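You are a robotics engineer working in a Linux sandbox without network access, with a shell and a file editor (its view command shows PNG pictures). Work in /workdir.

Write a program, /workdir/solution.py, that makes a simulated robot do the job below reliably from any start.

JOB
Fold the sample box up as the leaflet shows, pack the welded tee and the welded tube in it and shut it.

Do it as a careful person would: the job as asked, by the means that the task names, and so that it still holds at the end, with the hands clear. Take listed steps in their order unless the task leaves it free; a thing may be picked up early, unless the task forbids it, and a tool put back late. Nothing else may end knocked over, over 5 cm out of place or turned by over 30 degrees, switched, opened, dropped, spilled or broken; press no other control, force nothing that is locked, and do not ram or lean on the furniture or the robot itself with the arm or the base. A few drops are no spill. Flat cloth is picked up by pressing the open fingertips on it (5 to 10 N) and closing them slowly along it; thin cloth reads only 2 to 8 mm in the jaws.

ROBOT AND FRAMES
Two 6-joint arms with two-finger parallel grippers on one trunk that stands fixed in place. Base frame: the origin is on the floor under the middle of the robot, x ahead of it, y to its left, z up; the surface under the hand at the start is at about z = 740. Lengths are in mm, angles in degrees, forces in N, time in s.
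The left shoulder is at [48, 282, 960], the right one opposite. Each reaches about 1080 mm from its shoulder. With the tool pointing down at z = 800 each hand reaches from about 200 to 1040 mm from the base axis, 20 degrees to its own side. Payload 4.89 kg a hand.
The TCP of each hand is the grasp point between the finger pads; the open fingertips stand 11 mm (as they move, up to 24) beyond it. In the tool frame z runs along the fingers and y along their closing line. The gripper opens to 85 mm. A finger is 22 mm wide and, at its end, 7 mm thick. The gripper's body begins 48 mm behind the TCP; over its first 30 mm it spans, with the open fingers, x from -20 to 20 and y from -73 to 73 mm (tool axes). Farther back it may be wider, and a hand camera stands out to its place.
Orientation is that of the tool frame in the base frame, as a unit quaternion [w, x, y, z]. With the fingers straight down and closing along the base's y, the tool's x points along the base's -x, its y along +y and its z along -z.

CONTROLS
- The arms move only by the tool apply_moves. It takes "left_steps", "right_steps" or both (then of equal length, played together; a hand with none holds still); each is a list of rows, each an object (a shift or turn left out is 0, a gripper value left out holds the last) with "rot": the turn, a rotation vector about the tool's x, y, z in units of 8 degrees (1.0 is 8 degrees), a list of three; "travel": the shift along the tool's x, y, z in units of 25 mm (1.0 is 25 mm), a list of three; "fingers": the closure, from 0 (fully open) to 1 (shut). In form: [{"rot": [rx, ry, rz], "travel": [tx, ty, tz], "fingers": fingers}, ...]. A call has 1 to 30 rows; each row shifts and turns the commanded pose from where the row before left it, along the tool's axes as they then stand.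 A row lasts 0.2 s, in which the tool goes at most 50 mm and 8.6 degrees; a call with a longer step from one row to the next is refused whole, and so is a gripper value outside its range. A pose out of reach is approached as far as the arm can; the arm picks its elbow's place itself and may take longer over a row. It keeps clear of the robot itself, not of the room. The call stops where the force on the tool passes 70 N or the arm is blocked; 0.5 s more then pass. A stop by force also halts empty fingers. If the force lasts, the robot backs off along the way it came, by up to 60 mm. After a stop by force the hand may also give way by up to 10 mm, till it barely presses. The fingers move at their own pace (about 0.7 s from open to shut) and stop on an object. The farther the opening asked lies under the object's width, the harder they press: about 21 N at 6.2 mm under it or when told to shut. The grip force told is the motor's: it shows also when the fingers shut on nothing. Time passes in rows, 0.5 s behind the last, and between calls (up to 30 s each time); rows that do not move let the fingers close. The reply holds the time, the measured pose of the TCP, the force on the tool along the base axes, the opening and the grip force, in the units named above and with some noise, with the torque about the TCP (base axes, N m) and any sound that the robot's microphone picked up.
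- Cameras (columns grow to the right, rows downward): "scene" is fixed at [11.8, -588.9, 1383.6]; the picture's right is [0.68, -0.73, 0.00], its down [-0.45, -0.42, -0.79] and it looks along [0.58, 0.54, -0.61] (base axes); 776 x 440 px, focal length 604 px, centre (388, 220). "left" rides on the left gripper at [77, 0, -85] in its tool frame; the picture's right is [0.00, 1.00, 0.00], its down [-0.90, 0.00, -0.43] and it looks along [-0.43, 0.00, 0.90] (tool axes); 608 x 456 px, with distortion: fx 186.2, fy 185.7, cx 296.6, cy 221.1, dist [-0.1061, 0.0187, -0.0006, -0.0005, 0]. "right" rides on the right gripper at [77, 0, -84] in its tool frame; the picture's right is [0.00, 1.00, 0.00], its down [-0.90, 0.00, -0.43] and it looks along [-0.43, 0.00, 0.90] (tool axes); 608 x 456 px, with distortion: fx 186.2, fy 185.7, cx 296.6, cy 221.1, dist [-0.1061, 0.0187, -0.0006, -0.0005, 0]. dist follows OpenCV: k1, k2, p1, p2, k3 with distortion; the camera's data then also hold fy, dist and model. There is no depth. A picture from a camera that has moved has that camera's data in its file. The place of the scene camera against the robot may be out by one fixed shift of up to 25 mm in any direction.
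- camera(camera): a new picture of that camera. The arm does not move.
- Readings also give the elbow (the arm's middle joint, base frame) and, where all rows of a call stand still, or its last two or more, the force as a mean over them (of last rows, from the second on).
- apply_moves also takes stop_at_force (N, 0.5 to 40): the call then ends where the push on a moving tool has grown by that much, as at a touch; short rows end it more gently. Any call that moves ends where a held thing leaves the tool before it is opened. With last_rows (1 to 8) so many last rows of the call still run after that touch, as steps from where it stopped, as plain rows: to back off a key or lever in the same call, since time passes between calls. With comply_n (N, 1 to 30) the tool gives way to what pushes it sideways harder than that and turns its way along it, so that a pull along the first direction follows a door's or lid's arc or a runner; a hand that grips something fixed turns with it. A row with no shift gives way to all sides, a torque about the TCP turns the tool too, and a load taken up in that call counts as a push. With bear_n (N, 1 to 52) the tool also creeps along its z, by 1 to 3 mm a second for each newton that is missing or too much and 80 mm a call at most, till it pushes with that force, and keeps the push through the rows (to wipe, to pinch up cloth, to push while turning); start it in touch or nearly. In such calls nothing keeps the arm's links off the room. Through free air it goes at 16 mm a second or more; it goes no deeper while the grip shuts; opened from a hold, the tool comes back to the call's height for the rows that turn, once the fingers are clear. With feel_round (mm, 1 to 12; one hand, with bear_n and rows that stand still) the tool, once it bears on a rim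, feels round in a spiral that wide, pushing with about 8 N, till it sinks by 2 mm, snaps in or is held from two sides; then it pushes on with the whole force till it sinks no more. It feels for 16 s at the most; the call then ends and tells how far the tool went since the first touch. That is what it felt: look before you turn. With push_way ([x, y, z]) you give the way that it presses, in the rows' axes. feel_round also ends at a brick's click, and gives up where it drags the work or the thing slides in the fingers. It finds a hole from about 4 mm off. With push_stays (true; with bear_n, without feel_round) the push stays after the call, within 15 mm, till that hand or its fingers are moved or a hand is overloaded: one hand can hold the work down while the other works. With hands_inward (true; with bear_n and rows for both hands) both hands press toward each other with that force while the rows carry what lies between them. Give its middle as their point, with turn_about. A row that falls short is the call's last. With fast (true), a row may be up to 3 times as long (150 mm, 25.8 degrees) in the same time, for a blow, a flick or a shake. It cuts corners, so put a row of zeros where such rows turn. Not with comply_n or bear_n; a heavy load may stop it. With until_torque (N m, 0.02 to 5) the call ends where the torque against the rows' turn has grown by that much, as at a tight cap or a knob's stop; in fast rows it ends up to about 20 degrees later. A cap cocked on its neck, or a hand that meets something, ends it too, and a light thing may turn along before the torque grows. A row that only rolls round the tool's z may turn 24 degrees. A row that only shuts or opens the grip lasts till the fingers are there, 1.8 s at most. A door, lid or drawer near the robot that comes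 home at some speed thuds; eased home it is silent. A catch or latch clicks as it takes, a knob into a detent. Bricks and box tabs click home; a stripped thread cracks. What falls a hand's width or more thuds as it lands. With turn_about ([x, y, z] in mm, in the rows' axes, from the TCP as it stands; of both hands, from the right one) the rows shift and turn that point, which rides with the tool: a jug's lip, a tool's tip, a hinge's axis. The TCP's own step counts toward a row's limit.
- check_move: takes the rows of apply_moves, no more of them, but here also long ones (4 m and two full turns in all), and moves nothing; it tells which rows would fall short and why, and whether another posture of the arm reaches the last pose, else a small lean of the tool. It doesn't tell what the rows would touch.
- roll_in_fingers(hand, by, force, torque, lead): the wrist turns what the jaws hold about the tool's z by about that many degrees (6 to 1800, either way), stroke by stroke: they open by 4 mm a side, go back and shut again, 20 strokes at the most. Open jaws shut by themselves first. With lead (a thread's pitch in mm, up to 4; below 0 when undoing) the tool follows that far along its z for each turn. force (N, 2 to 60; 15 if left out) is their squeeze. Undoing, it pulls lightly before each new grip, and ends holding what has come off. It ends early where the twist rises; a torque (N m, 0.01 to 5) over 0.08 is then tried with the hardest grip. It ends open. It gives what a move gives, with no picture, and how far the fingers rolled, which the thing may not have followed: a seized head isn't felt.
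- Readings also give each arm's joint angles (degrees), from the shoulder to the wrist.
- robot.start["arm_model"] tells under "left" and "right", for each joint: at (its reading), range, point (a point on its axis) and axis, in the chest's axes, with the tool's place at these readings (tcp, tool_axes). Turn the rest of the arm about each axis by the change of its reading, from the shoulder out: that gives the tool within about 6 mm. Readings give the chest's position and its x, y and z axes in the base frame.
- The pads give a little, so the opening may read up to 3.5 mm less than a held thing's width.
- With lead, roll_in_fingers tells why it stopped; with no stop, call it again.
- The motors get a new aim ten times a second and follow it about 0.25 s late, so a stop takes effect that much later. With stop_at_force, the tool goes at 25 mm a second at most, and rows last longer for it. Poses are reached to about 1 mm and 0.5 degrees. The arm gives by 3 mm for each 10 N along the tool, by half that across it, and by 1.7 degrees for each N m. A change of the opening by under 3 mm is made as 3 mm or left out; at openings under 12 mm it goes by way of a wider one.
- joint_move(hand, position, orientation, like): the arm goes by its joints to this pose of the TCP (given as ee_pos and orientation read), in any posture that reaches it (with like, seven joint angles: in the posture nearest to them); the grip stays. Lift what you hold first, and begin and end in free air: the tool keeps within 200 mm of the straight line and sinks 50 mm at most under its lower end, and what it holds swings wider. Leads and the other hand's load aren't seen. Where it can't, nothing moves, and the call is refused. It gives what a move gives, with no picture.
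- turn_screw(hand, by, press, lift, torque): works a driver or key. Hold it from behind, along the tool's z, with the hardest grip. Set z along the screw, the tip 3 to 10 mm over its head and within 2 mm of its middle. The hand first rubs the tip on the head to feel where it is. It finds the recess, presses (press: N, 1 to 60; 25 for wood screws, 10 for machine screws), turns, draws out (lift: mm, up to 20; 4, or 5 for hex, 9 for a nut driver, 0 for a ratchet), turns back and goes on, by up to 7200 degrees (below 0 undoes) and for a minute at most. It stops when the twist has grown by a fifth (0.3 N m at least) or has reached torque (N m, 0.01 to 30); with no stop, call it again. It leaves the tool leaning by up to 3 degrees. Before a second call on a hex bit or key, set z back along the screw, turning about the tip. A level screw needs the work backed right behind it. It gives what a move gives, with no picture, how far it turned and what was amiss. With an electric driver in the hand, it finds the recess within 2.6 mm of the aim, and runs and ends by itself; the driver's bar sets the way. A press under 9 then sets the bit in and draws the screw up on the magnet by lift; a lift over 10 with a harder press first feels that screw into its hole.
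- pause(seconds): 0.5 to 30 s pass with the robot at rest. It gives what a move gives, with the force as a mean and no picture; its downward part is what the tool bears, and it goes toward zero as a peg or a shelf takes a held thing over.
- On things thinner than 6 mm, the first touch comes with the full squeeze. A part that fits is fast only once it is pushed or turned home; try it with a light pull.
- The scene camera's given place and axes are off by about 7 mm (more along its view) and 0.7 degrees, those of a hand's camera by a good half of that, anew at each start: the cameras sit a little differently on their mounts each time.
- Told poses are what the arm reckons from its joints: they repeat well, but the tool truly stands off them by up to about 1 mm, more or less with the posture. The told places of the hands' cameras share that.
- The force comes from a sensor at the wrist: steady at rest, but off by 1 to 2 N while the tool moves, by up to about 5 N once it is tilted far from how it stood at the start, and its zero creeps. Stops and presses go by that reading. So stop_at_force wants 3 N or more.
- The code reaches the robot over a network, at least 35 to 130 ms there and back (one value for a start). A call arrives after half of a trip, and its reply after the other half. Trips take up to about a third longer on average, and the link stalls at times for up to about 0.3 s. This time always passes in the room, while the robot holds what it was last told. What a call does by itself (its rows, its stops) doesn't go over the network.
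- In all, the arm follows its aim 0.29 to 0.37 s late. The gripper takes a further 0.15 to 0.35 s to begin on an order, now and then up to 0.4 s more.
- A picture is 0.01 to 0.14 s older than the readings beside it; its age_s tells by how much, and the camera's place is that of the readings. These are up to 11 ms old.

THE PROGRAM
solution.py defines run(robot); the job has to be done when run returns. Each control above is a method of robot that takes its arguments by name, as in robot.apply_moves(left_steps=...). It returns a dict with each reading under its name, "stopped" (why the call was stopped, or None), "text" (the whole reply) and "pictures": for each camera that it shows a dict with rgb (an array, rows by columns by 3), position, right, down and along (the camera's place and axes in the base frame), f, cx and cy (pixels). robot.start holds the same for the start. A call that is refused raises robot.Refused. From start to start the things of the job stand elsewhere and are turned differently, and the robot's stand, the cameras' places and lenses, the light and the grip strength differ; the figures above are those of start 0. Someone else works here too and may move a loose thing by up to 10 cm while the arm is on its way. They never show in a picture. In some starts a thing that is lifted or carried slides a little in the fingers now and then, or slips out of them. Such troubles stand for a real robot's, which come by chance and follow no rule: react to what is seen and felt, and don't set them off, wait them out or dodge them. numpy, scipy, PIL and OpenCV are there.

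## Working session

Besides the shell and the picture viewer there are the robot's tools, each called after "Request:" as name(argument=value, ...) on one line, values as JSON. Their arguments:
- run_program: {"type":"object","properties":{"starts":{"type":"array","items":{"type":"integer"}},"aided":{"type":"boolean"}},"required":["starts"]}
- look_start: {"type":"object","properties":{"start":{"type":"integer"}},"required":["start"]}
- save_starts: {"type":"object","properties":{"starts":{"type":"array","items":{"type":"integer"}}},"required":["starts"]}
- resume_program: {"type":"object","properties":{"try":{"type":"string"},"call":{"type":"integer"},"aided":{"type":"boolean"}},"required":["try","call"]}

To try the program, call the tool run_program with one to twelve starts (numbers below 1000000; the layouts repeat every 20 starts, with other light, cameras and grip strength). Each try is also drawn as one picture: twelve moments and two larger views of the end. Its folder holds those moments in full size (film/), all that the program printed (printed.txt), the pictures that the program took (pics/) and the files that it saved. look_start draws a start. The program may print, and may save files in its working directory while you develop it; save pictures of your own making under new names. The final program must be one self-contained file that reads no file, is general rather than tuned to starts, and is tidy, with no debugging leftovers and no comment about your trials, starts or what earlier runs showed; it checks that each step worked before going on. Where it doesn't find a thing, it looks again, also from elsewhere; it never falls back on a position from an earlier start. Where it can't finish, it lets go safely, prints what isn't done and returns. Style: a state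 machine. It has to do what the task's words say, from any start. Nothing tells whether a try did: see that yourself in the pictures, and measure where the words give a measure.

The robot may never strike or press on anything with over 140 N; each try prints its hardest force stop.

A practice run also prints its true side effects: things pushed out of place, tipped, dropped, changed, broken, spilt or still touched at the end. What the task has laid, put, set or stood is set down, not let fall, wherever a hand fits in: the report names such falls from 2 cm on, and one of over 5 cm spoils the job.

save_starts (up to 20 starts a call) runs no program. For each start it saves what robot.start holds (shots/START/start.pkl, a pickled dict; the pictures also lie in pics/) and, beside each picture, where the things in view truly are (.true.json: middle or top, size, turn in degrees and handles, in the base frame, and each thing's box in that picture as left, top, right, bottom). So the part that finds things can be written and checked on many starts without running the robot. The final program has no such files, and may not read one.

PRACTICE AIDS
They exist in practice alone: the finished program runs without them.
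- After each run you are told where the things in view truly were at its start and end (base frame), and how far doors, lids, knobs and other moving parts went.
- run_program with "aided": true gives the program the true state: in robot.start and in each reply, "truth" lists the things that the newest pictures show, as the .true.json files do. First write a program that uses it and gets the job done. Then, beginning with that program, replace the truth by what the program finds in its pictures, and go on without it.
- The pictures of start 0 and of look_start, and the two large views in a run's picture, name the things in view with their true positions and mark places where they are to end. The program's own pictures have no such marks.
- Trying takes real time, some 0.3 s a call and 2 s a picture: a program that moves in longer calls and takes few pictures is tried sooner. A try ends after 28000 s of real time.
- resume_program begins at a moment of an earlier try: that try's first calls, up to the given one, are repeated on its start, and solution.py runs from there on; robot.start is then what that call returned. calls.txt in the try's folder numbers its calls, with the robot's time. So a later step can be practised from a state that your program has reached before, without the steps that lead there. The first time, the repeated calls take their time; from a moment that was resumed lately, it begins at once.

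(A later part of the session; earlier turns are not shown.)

```bash
cd /workdir; cat dev/b.sh; wc -l src/*.py; md5sum solution.py tmp/final_071.py; cat src/f_folds.py
```

```text
#!/bin/bash
# b.sh            -> tidy solution; b.sh dbg ['python line'] -> with the spy
cd /workdir; cat src/*.py > solution.py
if [ -n "$1" ]; then echo -e "\n$2" >> solution.py; cat dev/spy.py >> solution.py; fi
python3 -m py_compile solution.py
   64 src/a_base.py
  136 src/b_view.py
  226 src/c_blank.py
   60 src/d_parts.py
  146 src/e_hand.py
  346 src/f_folds.py
  431 src/g_job.py
   33 src/h_run.py
 1442 total
dc6f2550ca73d7499f984c64583a188d  solution.py
dc6f2550ca73d7499f984c64583a188d  tmp/final_071.py


# ---------------------------------------------------------------------------------------------- the folds
# Points are in the box's frame, in mm. Creased card springs back by about two fifths of its bend, so each
# crease is bent well past where it is to stay, and held there for a while.

def hold(hand, box, point, lean, force):
    """Pins the box down with both open fingers, the wrist leaning out of the other hand's way."""
    def pose(height):
        return box.pose(point + UP * height, ray(lean - 90), -np.sign(lean) * Y, 68, 11)

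    hand.fly(pose(105), pose(62 if point[2] < 10 else 12), width=68)
    if not hand.touch(pose(-5), step=5) or box.local(hand.tips())[2] > point[2] + 11 * sind(abs(lean)) + 5:
        raise Trouble('the fingers did not come down on the card as expected')
    hand.bear(force, -UP)


def release(hand):
    hand.move(hand.shifted(UP * 20), step=5)
    hand.p = hand.measured()[0]
    hand.fly(hand.shifted(UP * 90))


def press_flat(hand, box, point, force, camera=-X, width=0):
    def pose(z):
        return tool_pose(box.at(point + UP * z), hand.downward(box.at(point)), box.way(camera), width)

    hand.fly(pose(110), pose(65 if box.state['side-'] or box.state['side+'] else 15), width=width)
    if not hand.touch(pose(-3), step=5) or box.local(hand.tips())[2] > 8:
        raise Trouble('the fingers did not come down on the card as expected')
    hand.bear(force, -UP)


def slide(hand, box, shift, y=0):
    """Slides the box over the table under two fingers, set abreast so that the drag does not fold them."""
    way = shift @ box.axes()
    press_flat(hand, box, y * Y, 15, -way * np.sign(way @ [1, 0.3, 0]), 70)
    hand.bear(15, -UP, hand.shifted(shift), step=6)
    box.state['x'] += shift[0]
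    box.state['y'] += shift[1]
    release(hand)


def swing(pivot, hand, box, angle):
    """Turns the box about one hand's shut fingers, the other hand leading the flat lid round."""
    press_flat(pivot, box, -40 * Y, 6)
    press_flat(hand, box, 260 * Y, 25)
    centre = box.at(-40 * Y)
    turns = [rotation(UP * angle * t) for t in np.linspace(0, 1, 7)[1:]]
    hand.bear(25, -UP, *[(centre + R @ (hand.p - centre), R @ hand.R) for R in turns], step=6)
    box.state['yaw'] += angle
    release(hand)
    release(pivot)


def scoop(hand, box, edge, outward, radius, height, camera=-X):
    """Lifts a flat panel: the back of the shut fingers presses on its edge and draws it up by friction."""
    def pose(gap, z):
        return box.pose(edge + outward * (gap + 6.5) + UP * z, camera=camera)

    def arc(z):
        return box.way(outward * np.sqrt(radius ** 2 - z ** 2) + UP * z)

    hand.fly(pose(6, 100), pose(6, 8), width=0)
    if not hand.touch(pose(6, -6), step=1.5):
        raise Trouble('there is no table beside the edge')
    ground = box.local(hand.tips())[2]
    if ground > 2:
        raise Trouble('the fingers came down on something beside the edge')
    hand.move(pose(6, ground - 0.3), pose(-1, ground - 0.3), step=3)
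    inward = -box.way(outward)
    hand.bear(17, inward)
    heights = height * np.linspace(0, 1, 20 + height // 10)[1:] ** 1.6
    hand.bear(17, inward, *[hand.shifted(arc(z) - arc(0)) for z in heights])
    hand.pause(3)
    hand.move(hand.shifted(-inward * 30), step=5)
    hand.p = hand.measured()[0]
    hand.fly(hand.shifted(UP * 80))


def bend_side(hand, box, s, top=165):
    """Sweeps a lifted side wall over toward the floor."""
    hinge, outward = np.array([91.5 * s, 20, 1.5]), s * X

    def pose(out, up):
        return box.pose(hinge + outward * out + UP * up, camera=Y)

    def arc(a):
        if a < 90:
            return pose(49.5 * cosd(a) + 9, max(40.5 * sind(a) - 8, 0))
        return pose(40.5 * cosd(a) + 1.5 * sind(a) + 6.5, 40.5 * sind(a) - 1.5 * cosd(a))

    hand.fly(pose(63.5, 100), pose(63.5, 0.5), width=0)
    hand.move(*[arc(a) for a in range(15, 131, 5)])
    hand.move(*[arc(a) for a in range(135, top + 1, 5)], rest=1)
    hand.pause(15)
    hand.move(*[arc(a) for a in range(top, 109, -5)], pose(4, 45), pose(16, 55), step=4)
    hand.fly(pose(25, 110))


def bend_ear(hand, box, sx, sy, top=155):
    """Sweeps an ear inward with the pad of the outer finger."""
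    def pose(a, z=None):
        along, face = np.array([-sx * sind(a), sy * cosd(a), 0]), np.array([-sx * cosd(a), -sy * sind(a), 0])
        z = np.interp(a, [70, 120], [6.5, 18]) if z is None else z
        finger = ([91.5 * sx, 78.3 * sy, z] + np.interp(a, [20, 70], [42, 34]) * along
                  - (1.5 + 3.5 * abs(face[0]) + 11 * abs(face[1])) * face)
        return box.pose(finger - sx * X * 26, camera=sy * Y, width=45)

    hand.fly(pose(-50, 70), width=45)
    hand.move(pose(-50), step=15)
    hand.move(*[pose(a) for a in range(-40, 41, 10)], step=5)
    hand.move(*[pose(a) for a in range(50, top + 1, 5)], step=6, rest=2)
    hand.move(*[pose(a) for a in range(top, 69, -10)], step=6)
    hand.fly(pose(70, 90))


def raise_front(hand, box):
    """Takes the lifted inner wall by its faces and stands the front wall up with it."""
    def pose(a, width=0):
        inner = 50 + a * 40 / 90
        point = [0, -81.5, 1.5] + 49.1 * ray(180 - a) + 6.7 * ray(180 - (a + inner) / 2) + (22 - a / 22) * ray(180 - inner)
        return box.jaws(point, 90 - inner, width)

    start = box.state['front'] if box.state['front'] > 10 else 0
    p, R = pose(start, 40)
    hand.fly((p + box.way([0, -35, 80]), R), (p + box.way([0, -35, 0]), R), width=40)
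    hand.slip_in((p, R))
    hand.move(pose(start), width=0, rest=5)
    if not 1.2 < hand.opening() < 6:
        raise Trouble('the inner wall is not between the fingers')
    hand.move(*[pose(a) for a in np.linspace(start, 90, 19)[1:]], step=5)
    hand.pause(5)
    hand.move(pose(90, 25), width=25, rest=3)
    hand.move(pose(50, 25))
    hand.fly(hand.drawn_back(50))


def crease_front(hand, box):
    """Pushes the inner wall over the top of the front wall."""
    def pose(a):
        point = [0, -81.5, 50.6] + 6.7 * ray(90 - a / 2) + 26 * ray(90 - a) + (1.5 + 6.5 * abs(sind(a - 70))) * ray(180 - a)
        return box.jaws(point, 20)

    p, R = pose(0)
    hand.fly(hand.shifted(box.way([0, -30, 0])), (p + box.way([0, -75, 0]), R), width=0)
    hand.move((p, R))
    hand.move(*[pose(a) for a in range(10, 111, 10)], step=3)
    hand.pause(10)
    hand.move(*[pose(a) for a in range(110, 49, -10)], step=4)
    hand.move(hand.shifted(box.way([0, -75, 0])))


def roll_front(hand, box):
    """With one finger behind the front wall, the other rolls the inner wall down over the ears."""
    def pose(y, z, lean, width):
        return box.jaws(np.array([0, y, z]), lean, width, -width / 2)

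    hand.fly(pose(-165, 42, 45, 34), width=34)
    hand.move(pose(-83.5, 42, 45, 34), step=5)
    hand.move(*[pose(-83.5, z, lean, 34) for z, lean in ((42, 30), (40, 15), (34, 0), (24, 0))], pose(-83.5, 24, 0, 26), step=3)
    hand.grip(26)
    hand.move(pose(-83.5, 9, 0, 26), pose(-83.5, 9, 0, 20), step=3)
    hand.grip(0)
    hand.move(pose(-83.5, 9, 0, 12), step=1, rest=4)
    hand.move(pose(-83.5, 12, 0, 10), step=1, rest=4)
    thickness = hand.opening()
    hand.grip(30)
    hand.fly(hand.shifted(UP * 90))
    if not 6.5 < thickness < 11.5:
        raise Trouble(f'the rolled front wall is {thickness:.0f} mm thick')


def seat_front(hand, box):
    """Presses on the wall's top, in the middle and if need be over each tab, till both tabs click into their slots."""
    for x in (0, 50, -50):
        hand.fly(box.pose([x, -76, 100]), box.pose([x, -76, 57]), width=0)
        hand.bear(20, -UP)
        hand.pause(10)
        hand.move(box.pose([x, -76, 70]), step=4)
        hand.fly(box.pose([x, -76, 110]))
        if hand.clicks >= 2:
            return
    raise Trouble('the tabs did not both click into their slots')


def along_lid(back, lid, distance):
    return [0, 81.5, 1.5] + 49.2 * ray(back) + distance * ray(back + lid)


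def along_flap(back, lid, flap, distance):
    return along_lid(back, lid, 153.1) + distance * ray(back + lid + flap)


def flap_pose(box, back, lid, flap, distance=8):
    return box.jaws(along_flap(back, lid, flap, distance), back + lid + flap - 90)


def steer(hand, box, start, end, count, distance=8, step=12):
    """Leads the pinched flap from one set of angles (back wall, lid, flap) to another."""
    hand.move(*[flap_pose(box, *angles, distance) for angles in np.linspace(start, end, count + 1)[1:]], step=step)


def pinch(hand, what):
    if not 1.2 < hand.grip(0) < 6:
        raise Trouble(f'the {what} is not between the fingers')


def take_flap(hand, box, distance):
    """Pinches the flap, which has to be off the table; returns the angles that back wall, lid and flap then have."""
    back, lid, flap = box.lid_angles()
    if back + lid + flap < 45:
        _, y, z = along_flap(back, lid, flap, 40)
        p, R = box.jaws(np.array([0, y + 28, max(z - 22, 7.5)]), -45, 50, 25)
        hand.fly((p + UP * 85, R), (p, R), width=50)
        hand.slip_in((p - box.way(50 * Y), R))
        back, lid = back + 2, max(lid, 18 - back)
        flap = 45 - back - lid
        hand.move(flap_pose(box, back, lid, flap, distance), step=6)
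    else:
        hand.fly(flap_pose(box, back, lid, flap, 85), width=60)
        hand.slip_in(flap_pose(box, back, lid, flap, distance))
    pinch(hand, 'flap')
    return back, lid, flap


def raise_back(hand, box):
    """Bends the back wall up by the flap, and then the lid's crease."""
    steer(hand, box, take_flap(hand, box, 8), (90, 26, 5), 20, step=14)
    hand.pause(15)
    steer(hand, box, (90, 26, 5), (50, 70, 5), 8, step=10)
    hand.pause(10)
    steer(hand, box, (50, 70, 5), (50, 38, 5), 8, step=14)
    hand.grip(60)
    hand.p = hand.measured()[0]
    hand.fly(hand.drawn_back(80))


def twist_wing(hand, box, s):
    """Pinches a wing from the flap's end and turns it about its crease."""
    back, lid = box.state['back'], box.state['lid']

    def pose(a, distance=105):
        out = cosd(a) * s * X + sind(a) * ray(back + lid + 90)
        return box.pose(along_lid(back, lid, distance) + 87 * s * X + 28 * out, -ray(back + lid), -s * out)

    start = np.clip(box.state['wing+' if s > 0 else 'wing-'], 0, 70)
    hand.fly(pose(start, 235), pose(start, 170), width=70)
    hand.slip_in(pose(start))
    pinch(hand, 'wing')
    hand.move(*[pose(a) for a in np.linspace(start, 105, 22)[1:]])
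    hand.pause(3)
    hand.move(*[pose(a) for a in range(100, 59, -5)])
    hand.grip(22)
    hand.move(pose(60, 235), step=15)


def squeeze_wing(hand, box, s):
    """Lays a half bent wing flat on the lid between the fingers."""
    back, lid = box.state['back'], box.state['lid']
    up, face = ray(back + lid), ray(back + lid + 90)

    def pose(out, inward, width, distance=108):
        point = along_lid(back, lid, distance) + (87 + out) * s * X + inward * face
        return box.pose(point, -cosd(15) * up - sind(15) * s * X, -X, width, 11 * s)

    hand.fly(pose(40, 2, 46, 235), pose(40, 2, 46), width=46)
    hand.move(pose(0, 2, 46), step=6)
    hand.move(pose(-8, 6, 46), step=3)
    hand.move(pose(-8, 10, 28), step=1.5, width=28, rest=3)
    hand.move(pose(-20, 8, 28), step=3)
    thickness = hand.grip(0)
    hand.pause(10)
    hand.grip(36)
    hand.move(pose(30, 8, 36), step=6)
    hand.move(pose(30, 8, 36, 235), step=15)
    if not 4 < thickness < 14:
        raise Trouble('wing and lid were not both between the fingers')


def bend_wing(hand, box, s):
    twist_wing(hand, box, s)
    squeeze_wing(hand, box, s)


def bend_flap(hand, box):
    back, lid, flap = take_flap(hand, box, 12)
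    steer(hand, box, (back, lid, flap), (25, 20, 100), 24, 12, 10)
    hand.pause(1)
    steer(hand, box, (25, 20, 100), (0.8 * back + 5, 0.8 * lid + 4, 55), 11, 12, 10)
    hand.grip(30)
    hand.move(hand.drawn_back(60), step=10)


def lower_lid(hand, box):
    """One open finger pushes the lid over, while the other comes to stand the back wall upright."""
    def pose(back, lid, gap=0):
        return box.jaws(along_lid(back, lid, 68) + (1.5 + gap) * ray(back + lid - 90), -40, 75, -41.5)

    start = box.state['back'], box.state['lid']
    p, R = pose(*start, 60)
    hand.fly((p + UP * 150, R), (p, R), width=75)
    hand.move(*[pose(*angles) for angles in np.linspace(start, (90, 43), 4)], pose(90, 55), step=6)


def tilt_lid(hand, box, lean):
    """Rocks about the finger on the back wall, so that the other finger brings the lid further down."""
    hand.move(box.jaws(np.array([0, 84, 36]), -lean, 75, 37.5), step=3)


def tuck_flap(hand, box):
    """Pushes the flap in behind the front wall, and the lid down with it."""
    def pose(lid, flap, gap=0):
        return box.jaws(along_flap(90, lid, flap, 33) + (1.5 + gap) * ray(lid + flap), 35, 0, 6.5)

    rest = box.state['flap']
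    hand.fly(hand.shifted(box.way([0, -40, 40])), pose(60, rest, 40), pose(60, rest, 8), width=0)
    hand.move(*[pose(*angles) for angles in ((60, rest), (60, 75), (60, 95), (62, 110), (69, 110), (75, 108))], step=3)


def above_lid(box, z):
    return box.jaws(np.array([0, -55, z]), 20)


def press_lid(hand, box):
    """Presses the lid home, its flap being tucked in."""
    hand.fly(above_lid(box, 100), width=0)
    if hand.touch(above_lid(box, 50), force=12) and box.local(hand.tips())[2] > 58:
        raise Trouble('the lid does not go down')
    hand.pause(10)
    hand.move(above_lid(box, 70), step=3)


def shut_lid(front, box, back):
    """Brings the lid over from behind, tucks the flap in from the front, and presses the lid home."""
    hold(front, box, np.array([0, -78.5, WALL]), 45, 20)
    lower_lid(back, box)
    front.move(front.shifted(UP * 10), step=2)
    front.p = front.measured()[0]
    tilt_lid(back, box, 40)
    tuck_flap(front, box)
    tilt_lid(back, box, 22)
    front.move(front.shifted(box.way(-60 * Y)), step=4)
    front.fly(front.shifted(UP * 55))
    back.fly(back.drawn_back(100))
    press_lid(front, box)
```

```bash
cd /workdir; cat src/g_job.py src/h_run.py; cat dev/peek.py
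```

```text
# ---------------------------------------------------------------------------------------------- the job

class Job:
    """The states of the job. Each looks, does what is left of its step, checks it, and returns the next state."""

    def __init__(self, robot):
        self.robot = robot
        self.left, self.right = Hand(robot, 'left'), Hand(robot, 'right')
        self.front = self.back = None   # the hands again, by the end of the box that they work from
        self.holder = None              # the hand that pins the box down
        self.box = None
        self.station = None             # the place on the table where the box is folded
        self.unsure = ()                # the creases that the last fold may have changed
        self.parts = {}
        self.fallen = set()             # the parts that have slipped from the fingers since they were last picked up

    # ---- looking

    def lid_raised(self):
        return 'back' in self.unsure

    def go_to_post(self, hand, y=150, z=170):
        """Takes a hand to where it looks at the box from its own end, above all that stands on the table."""
        if hand is self.back and self.lid_raised():
            y, z = y + 150, 260
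        end = 1 if hand is self.back else -1
        y = min(y + max(end * self.station.local(self.box.at([0, 0, 0]))[1], 0), 560)
        hand.hop(self.station.pose([35, end * y, z], width=85))

    def look(self, hand):
        """Measures the box anew. With the lid raised it takes both hands' cameras to see all of it."""
        hands = [hand]
        if self.lid_raised():
            self.go_to_post(self.back)
            self.unpin()
            hands = [self.back, self.front]
        for y, z in ((150, 170), (110, 250), (220, 250)):
            for hand in hands:
                self.go_to_post(hand, y, z)
            views = [hand.view() for hand in hands]
            if self.box.measure(views, self.unsure):
                return views[-1]
        raise Trouble('the box does not look as it should')

    def spot(self, view, name, least):
        """Takes note of a part if a view shows it well enough, the nearer to where it was the better."""
        def rating(part):
            return part.match - part.distance(self.parts[name]) / 1000

        seen = sightings(view, self.station, name)
        if name in self.fallen and self.lid_raised():
            seen += [part for part in sightings(view, self.station, name, WALL) if abs(self.box.local(part.middle())[1] + 78) < 9]
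        seen = [part for part in seen if rating(part) > least and part.distance(self.parts[OTHER[name]]) > 22]
        if seen:
            self.parts[name] = max(seen, key=rating)
        return bool(seen)

    def find_part(self, hand, name):
        """Looks for a part where it was last seen or held, then from around there."""
        last = self.station.local(self.parts[name].middle())
        limit = self.station.local(self.box.at(-10 * Y))[1] if self.lid_raised() else ACROSS if hand is self.front else np.inf
        for shift, least in (((0, 0, 130), 0.72), ((-40, -90, 190), 0.68), ((40, 90, 190), 0.64), ((0, 0, 150), 0.55)):
            x, y, z = last + shift
            place = self.station.at([np.clip(x, -30, 70), min(y, limit), 0])
            place += unit(hand.foot - place) * max(hand.distance(place) - FAR, 0)
            hand.hop(tool_pose(place + UP * z, camera=self.station.way(-X), width=85))
            view = hand.view()
            if self.spot(view, name, least) or self.spot(view.in_glare(), name, 0.8):
                return
        raise Trouble(f'the {name} is not to be seen')

    def find_both_parts(self, views):
        """Picks the tee and the tube out of these views, and out of more from both ends of the table if in doubt."""
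        seen = {name: [] for name in SHAPES}
        for y, hand in [*itertools.product((300, 520), (self.front, self.back)), (None, None)]:
            for view, name in itertools.product(views, seen):
                seen[name] += sightings(view, self.station, name)
            pairs = [pair for pair in itertools.product(*seen.values()) if Part.distance(*pair) > 40]
            best = max(pairs, key=lambda pair: pair[0].match + pair[1].match, default=())
            if best and min(part.match for part in best) > (0.85 if hand else 0.65):
                self.parts = dict(zip(seen, best))
                return
            if hand:
                self.go_to_post(hand, y)
                views = [hand.view()]
        raise Trouble('the tee and the tube are not both to be seen')

    def calibrate(self, hand):
        """Learns how a hand's camera sits, from pictures of the flat blank from several sides; returns some of them."""
        middle, views = self.box.at([0, 60, 0]), []
        for bearing, x, y in ((0, 30, 110), (-70, -10, 0), (70, -10, 0), (0, 30, -30)):
            camera = rotation(UP * bearing * hand.side) @ -X
            hand.fly(tool_pose(middle + [x, y * hand.side, 170], camera=camera, width=85))
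            views.append(hand.view())
        hand.fly(tool_pose(np.array([middle[0] + 30, 350 * hand.side, TABLE + 260]), width=85))
        hand.mount[:] = 0
        self.box.search(views)
        if self.box.refine(views, POSE, hand.mount) < 0.9:
            hand.mount[:] = 0
            raise Trouble('the pictures of the blank do not agree')
        return [views[0], views[3], hand.view()]

    # ---- keeping the box still

    def place(self):
        """Moves the box toward the station, keeping it clear of the leaflet; tells whether it had to be moved."""
        box, station = self.box, self.station
        strict = min(box.state['side+'], box.state['side-']) < 60
        shift, angle = station.at([0, 0, 0]) - box.at([0, 0, 0]), station.state['yaw'] - box.state['yaw']
        askew = abs(angle) > (3 if strict else 8) and box.height('flap') < 8
        if askew and shift[0] > -12:
            self.go_to_post(self.back, 260)
            swing(self.front, self.back, box, angle)
            self.go_to_post(self.back, 260)
        elif askew or abs(shift[0]) > (5 if strict else 20) or abs(shift[1]) > (20 if strict else 35):
            shift *= X if askew else 1
            self.go_to_post(self.back, 250, 260)
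            slide(self.front, box, shift)
        else:
            return False
        return True

    def get_ready(self):
        """Parks any part that lies in the way, and has the box at the station."""
        self.unpin()
        for _ in range(14):
            view = self.look(self.front)
            for name in self.parts:
                self.spot(view, name, 0.75)
            if not (self.park_a_part() or self.place()):
                return
        raise Trouble('the box does not get to its place')

    def pin(self, holder, point, force=40):
        """Has one hand hold the box down at the station, and the other look at it."""
        self.get_ready()
        worker = self.back if holder is self.front else self.front
        if holder is self.back:
            self.look(holder)
        self.go_to_post(worker)
        aim = self.box.at(point)
        hold(holder, self.box, np.array(point, float), 30 if holder is self.front else -30, force)
        self.holder = holder
        if not self.lid_raised():
            self.look(worker)
        if np.linalg.norm(self.box.at(point) - aim) > 8:
            raise Trouble('the box was not where the fingers came down')

    def unpin(self):
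        if self.holder:
            release(self.holder)
            self.go_to_post(self.holder)
            self.holder = None

    def fold(self, hand, expected, action, *arguments):
        """Works on some creases, which should come to about the expected angles, and measures them."""
        self.unsure = tuple(expected)
        action(hand, self.box, *arguments)
        self.box.state.update(expected)
        self.look(hand)

    def require(self, crease, low, high=120):
        if not low <= self.box.state[crease] <= high:
            raise Trouble(f'the {crease.rstrip("+-")} crease stands at {self.box.state[crease]:.0f} degrees')

    def lift(self, hand, panel, expected, *arguments):
        """Gets a panel's edge far enough off the table for a finger to pass under it."""
        if self.box.height(panel) < 15:
            self.fold(hand, expected, scoop, *arguments)
        if self.box.height(panel) < 13:
            raise Trouble(f'the {panel.rstrip("+-")} panel did not come off the table')

    # ---- moving the parts

    def pick(self, hand, name):
        """Takes a part across its middle and lifts it a little; returns how far it may hang below the fingertips."""
        self.fallen.discard(name)
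        part = self.parts[name]
        along = rotation(UP * part.state['yaw'])[:, 0]
        camera = along * np.sign(along @ [-1, 0.5 * np.sign(part.state['y']), 0])
        pointing, width = hand.downward(part.middle()), 56
        if self.is_packed(name) and self.box.local(part.middle())[1] < -22:
            pointing, width = self.box.way(ray(-110)), 48 if part.toppled else 32
        depth = (8 if self.box.covers(part.middle()) else 6) + width / 2 * np.linalg.norm(pointing[:2])

        def pose(z):
            return tool_pose(part.middle() + UP * (part.level + z), pointing, camera)

        hand.fly(pose(110), pose(60), width=width)
        if hand.touch(pose(depth), step=5):
            raise Trouble(f'the fingers came down on something at the {name}')
        now = copy.deepcopy(part).fit(hand.view())
        if now.match < 0.5 or now.distance(part) > 10:
            raise Trouble(f'the {name} is no longer where it was seen')
        if not 1.2 < hand.grip(0) < 42:
            raise Trouble(f'the {name} is not between the fingers')
        hand.carrying = True
        # A toppled tee turns in the fingers till they hold its plate's rim; after a leaning grip one end hangs lower.
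        hang = (22 if part.toppled else depth) + part.length / 2 * abs(pointing @ along)
        hand.move(pose(hang + 26))
        return hang

    def carry(self, hand, name, route):
        """Takes the held part along a route and sets it down by touch."""
        try:
            hand.move(*route, step=16)
            if not hand.touch(hand.shifted(UP * (TABLE - hand.tips()[2])), force=4):
                raise Trouble(f'the {name} found nothing to stand on')
        except Trouble:
            self.fallen.add(name)
            raise
        finally:
            self.parts[name].state.update(x=hand.p[0], y=hand.p[1])
        hand.carrying = False
        hand.grip(hand.opening() + 14)
        hand.fly(hand.shifted(UP * 110))

    def in_the_way(self, points):
        """Whether any of these points is where the blank or the hands have to go, or on the lid's side."""
        x, y, _ = self.station.local(points).T
        if np.any((y > -210) | (abs(x) < 28) & (y > -295)):
            return True
        x, y, _ = self.box.local(points).T
        return bool(np.any((abs(x) < 165) & (y > -210)))

    def free_spot(self, hand):
        """A bare place on the table beyond the front end, within a hand's reach; else the middle of the blank."""
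        self.go_to_post(self.front, 280)
        chart = TableMap([self.front.view()])
        around = np.array([[x, y, 0] for x in range(-54, 55, 6) for y in range(-36, 37, 6)])
        for y, x in itertools.product(range(-260, -500, -15), (90, -90, 60, -60, 0, 130)):
            spot = self.station.at([x, y, 0])
            in_reach = self.front.distance(spot) > NEAR and hand.distance(spot) < FAR
            if in_reach and chart.bare(spot + around) and not self.in_the_way(spot + around):
                return spot
        if hand is self.front:
            raise Trouble('there is no room to park a part')
        return self.box.at([0, 0, 0])

    def park_a_part(self):
        """Moves one part out of the way of the folding; tells whether there was one to move."""
        names = [name for name, part in self.parts.items() if self.in_the_way(part.corners())]
        if not names or self.box.state['front'] > 80:
            return False
        name = min(names, key=lambda name: self.station.local(self.parts[name].middle())[1])
        middle = self.parts[name].middle()
        within_reach = self.front.distance(middle) < FAR and self.station.local(middle)[1] < ACROSS
        hand, other = (self.front, self.back) if within_reach else (self.back, self.front)
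        self.go_to_post(self.back, 330 if hand is self.back else 560, 260)
        spot = self.free_spot(hand)
        if other is self.front:
            self.go_to_post(other, 560, 260)
        self.find_part(hand, name)
        hang = self.pick(hand, name)
        inward = np.array([min(hand.p[0], self.station.state['x'] + 90), *hand.p[1:]])
        above = self.station.pose(self.station.local(spot) + UP * (hang + 26))
        self.carry(hand, name, [(inward, hand.R), (inward, above[1]), above])
        self.go_to_post(hand, 330, 260)
        self.find_part(self.front, name)
        return True

    def is_packed(self, name):
        x, y, _ = self.box.local(self.parts[name].corners()).T
        return abs(x).max() < 95 and abs(y).max() < 82

    def berth(self, name):
        """Where along the box a part is to lie: in the half that the other leaves free."""
        other = OTHER[name]
        return -25 if self.is_packed(other) and self.box.local(self.parts[other].middle())[1] > 0 else 28

    def put_in(self, name):
        route = [[0, -150, 26], [0, -135, WALL + 11], [0, -34, WALL + 11], [0, self.berth(name), 29]]
        first = 3 if self.is_packed(name) else 2 if self.parts[name].level else 0
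        hang = self.pick(self.front, name)
        self.carry(self.front, name, [self.box.pose(point + UP * hang) for point in route[first:]])

    def back_off(self):
        """Frees the hands after a setback, the holder last, and takes each to its end, the one farther across first."""
        hands = self.left, self.right
        steps = [hand.retreat for hand in sorted(hands, key=lambda hand: hand is self.holder)]
        if self.station:
            steps += [functools.partial(self.go_to_post, hand, 300, 260)
                      for hand in sorted(hands, key=lambda hand: hand.side * hand.p[1])]
        for step in steps:
            try:
                step()
            except (Trouble, self.robot.Refused) as trouble:
                print(f'While drawing back: {trouble}.')
        self.holder = None

    # ---- the states

    def survey(self):
        hands = self.left, self.right
        for hand in hands:
            hand.fly(hand.shifted(UP * max(TABLE + 320 - hand.p[2], 0)), width=85)
        for x, y in ((500, 300), (420, 160), (560, 450)):
            for hand in hands:
                hand.fly(tool_pose(np.array([x, y * hand.side, TABLE + 300]), width=85))
            views = [hand.view() for hand in hands]
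            box = find_blank(views + [View(self.robot.camera(camera='scene')['pictures']['scene'], np.zeros(6))])
            if box:
                self.box = box
                break
        else:
            raise Trouble('the blank is not to be seen')
        for hand in hands:
            hand.fly(tool_pose(np.array([500, 350 * hand.side, TABLE + 300]), width=85))
        views += self.calibrate(self.left) + self.calibrate(self.right)
        lid_side = self.box.lid_side
        self.front, self.back = hands[::-lid_side]
        y = np.clip(self.box.state['y'] * lid_side, -30, 0) * lid_side
        edge, yaw = TableMap(views).front_edge(y)
        self.station = Box(edge + INSET, y, yaw, lid_side)
        self.find_both_parts(views)
        return 'clear'

    def clear(self):
        self.get_ready()
        return 'sides'

    def sides(self):
        for s, mark in ((-1, '-'), (1, '+')):
            side = 'side' + mark
            if not 78 < self.box.state[side] < 112:
                self.pin(self.front, [-13 * s, -35, CARD])
                self.lift(self.back, side, {side: 22}, np.array([140 * s, 10, 0]), s * X, 49, 32, Y)
                self.fold(self.back, {side: 94, 'front ear' + mark: -38, 'back ear' + mark: -38}, bend_side, s)
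                self.require(side, 78, 112)
        return 'back_ears'

    def ears(self, hand, end, sy):
        for s, mark in ((1, '+'), (-1, '-')):
            ear = f'{end} ear{mark}'
            if self.box.state[ear] < 40:
                self.fold(hand, {ear: 84, 'side' + mark: 86}, bend_ear, s, sy)
                self.require(ear, 40)
                self.box.state[ear] = 84

    def back_ears(self):
        self.pin(self.front, [0, -5, CARD], 20)
        self.ears(self.back, 'back', 1)
        return 'front_ears'

    def front_ears(self):
        self.pin(self.back, [0, 25, CARD])
        self.ears(self.front, 'front', -1)
        return 'front_wall'

    def front_wall(self):
        if not self.holder:
            self.pin(self.back, [0, 25, CARD])
        if self.box.state['front'] < 38:
            self.lift(self.front, 'inner', {'top': 14, 'inner': 8}, np.array([0, -184, 0]), -Y, 51, 37)
            self.fold(self.front, {'front': 50, 'top': 16, 'inner': 2}, raise_front)
            self.require('front', 38)
        return 'inner_wall'

    def inner_wall(self):
        if not self.holder:
            self.pin(self.back, [0, 25, CARD])
        locked = {'front': 89.5, 'top': 88, 'inner': 91.5}
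        crease_front(self.front, self.box)
        roll_front(self.front, self.box)
        self.box.state.update(locked | dict.fromkeys(('side+', 'side-', 'front ear+', 'front ear-'), 89.5))
        self.fold(self.front, locked, seat_front)
        self.require('front', 80)
        if self.box.height('inner') > 62:
            raise Trouble('the inner wall has come up again')
        self.box.state.update(locked)
        self.unsure = ()
        return 'back_wall'

    def back_wall(self):
        self.pin(self.front, [0, -30, CARD])
        self.lift(self.back, 'flap', {'lid': 6, 'flap': 11}, np.array([0, 323.6, 0]), Y, 193, 104)
        self.fold(self.back, {'back': 48, 'lid': 36, 'flap': 5}, raise_back)
        self.require('back', 30)
        self.require('lid', 20)
        return 'wings'

    def wings(self):
        for s, wing in ((-1, 'wing-'), (1, 'wing+')):
            if self.box.state[wing] < 80:
                self.pin(self.front, [0, -30, CARD])
                back, lid, flap = self.box.lid_angles()
                self.fold(self.back, {wing: 103, 'back': back - 3, 'lid': lid, 'flap': flap}, bend_wing, s)
                self.require(wing, 80, 150)
                self.box.state[wing] = 103
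                self.unsure = 'back', 'lid', 'flap'
        return 'flap'

    def flap(self):
        self.pin(self.front, [0, -30, CARD])
        self.fold(self.back, {'flap': 53, 'back': 37, 'lid': 30}, bend_flap)
        self.require('flap', 35)
        return 'pack'

    def pack(self):
        for name in sorted(self.parts, key=lambda name: -self.box.local(self.parts[name].middle())[1]):
            self.look(self.front)
            self.find_part(self.front, name)
            x, y, _ = self.box.local(self.parts[name].middle())
            if abs(x) < 140 and -140 < y < -85 and not self.parts[name].level:
                # It lies so close in front of the box that no finger fits in between.
                slide(self.front, self.box, self.box.way((y + 152) * Y), self.berth(name))
                return 'pack'
            if not self.is_packed(name) or name in self.fallen and y > -50:
                self.put_in(name)
        self.look(self.front)
        for name in self.parts:
            self.find_part(self.front, name)
            if not self.is_packed(name):
                raise Trouble(f'the {name} is not in the box')
        return 'shut'

    def lid_is_below(self, height):
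        return self.box.state['back'] > 75 and self.box.height('lid') < height

    def shut(self):
        self.look(self.front)
        closed = {'back': 88, 'lid': 94, 'flap': 86}
        if self.lid_is_below(WALL + 45):
            self.fold(self.front, closed, press_lid)
        else:
            self.fold(self.front, closed, shut_lid, self.back)
        if not self.lid_is_below(WALL + 16):
            raise Trouble('the lid does not stay down')
        return 'done'


STATES = {
    'survey': 'find the blank and the parts',
    'clear': 'make room for the folding',
    'sides': 'stand the side walls up',
    'back_ears': 'turn the back ears in',
    'front_ears': 'turn the front ears in',
    'front_wall': 'stand the front wall up',
    'inner_wall': 'roll the inner wall over and lock it',
    'back_wall': 'stand the back wall and the lid up',
    'wings': "bend the lid's wings in",
    'flap': "bend the lid's flap in",
    'pack': 'pack the tee and the tube',
    'shut': 'shut the lid',
}
TRIES = 8


def run(robot):
    job, state, visits = Job(robot), 'survey', collections.Counter()
    while state != 'done' and visits[state] < TRIES:
        visits[state] += 1
        try:
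            state = getattr(job, state)()
        except (Trouble, robot.Refused) as trouble:
            print(f'Could not {STATES[state]}: {trouble}.')
            job.back_off()
    if state == 'done':
        print('The box is folded, packed and shut.')
    else:
        job.back_off()
        print('Not done: ' + '; '.join(list(STATES.values())[list(STATES).index(state):]) + '.')
import numpy as np
from scipy.spatial.transform import Rotation
def run(robot):
    s = robot.start; T = {}
    for camera in ('left', 'right', 'scene'):
        T.update({t['name'].replace('sample box ', ''): t for t in robot.camera(camera=camera)['truth']})
    b = T['sample box']; Rb = Rotation.from_euler('z', b['yaw'], degrees=True).as_matrix()
    print('box', b['centre'], b['yaw'], {k: t['now'] for k, t in T.items() if 'now' in t and abs(t['now']) > 1})
    for h in ('left', 'right'):
        R = Rotation.from_quat(np.roll(s[h + '_orientation'], -1)).as_matrix(); w = s[h + '_gripper_width']
        tip = np.array(s[h + '_ee_pos']) + R[:, 2] * (np.sqrt(57.15 ** 2 - (w / 2 - 4.9) ** 2) - 32.9)
        print(h, 'tip', ((tip - [*b['centre'][:2], 740]) @ Rb).round(1), 'w', w, 'F', s[h + '_wrist_force'])
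```

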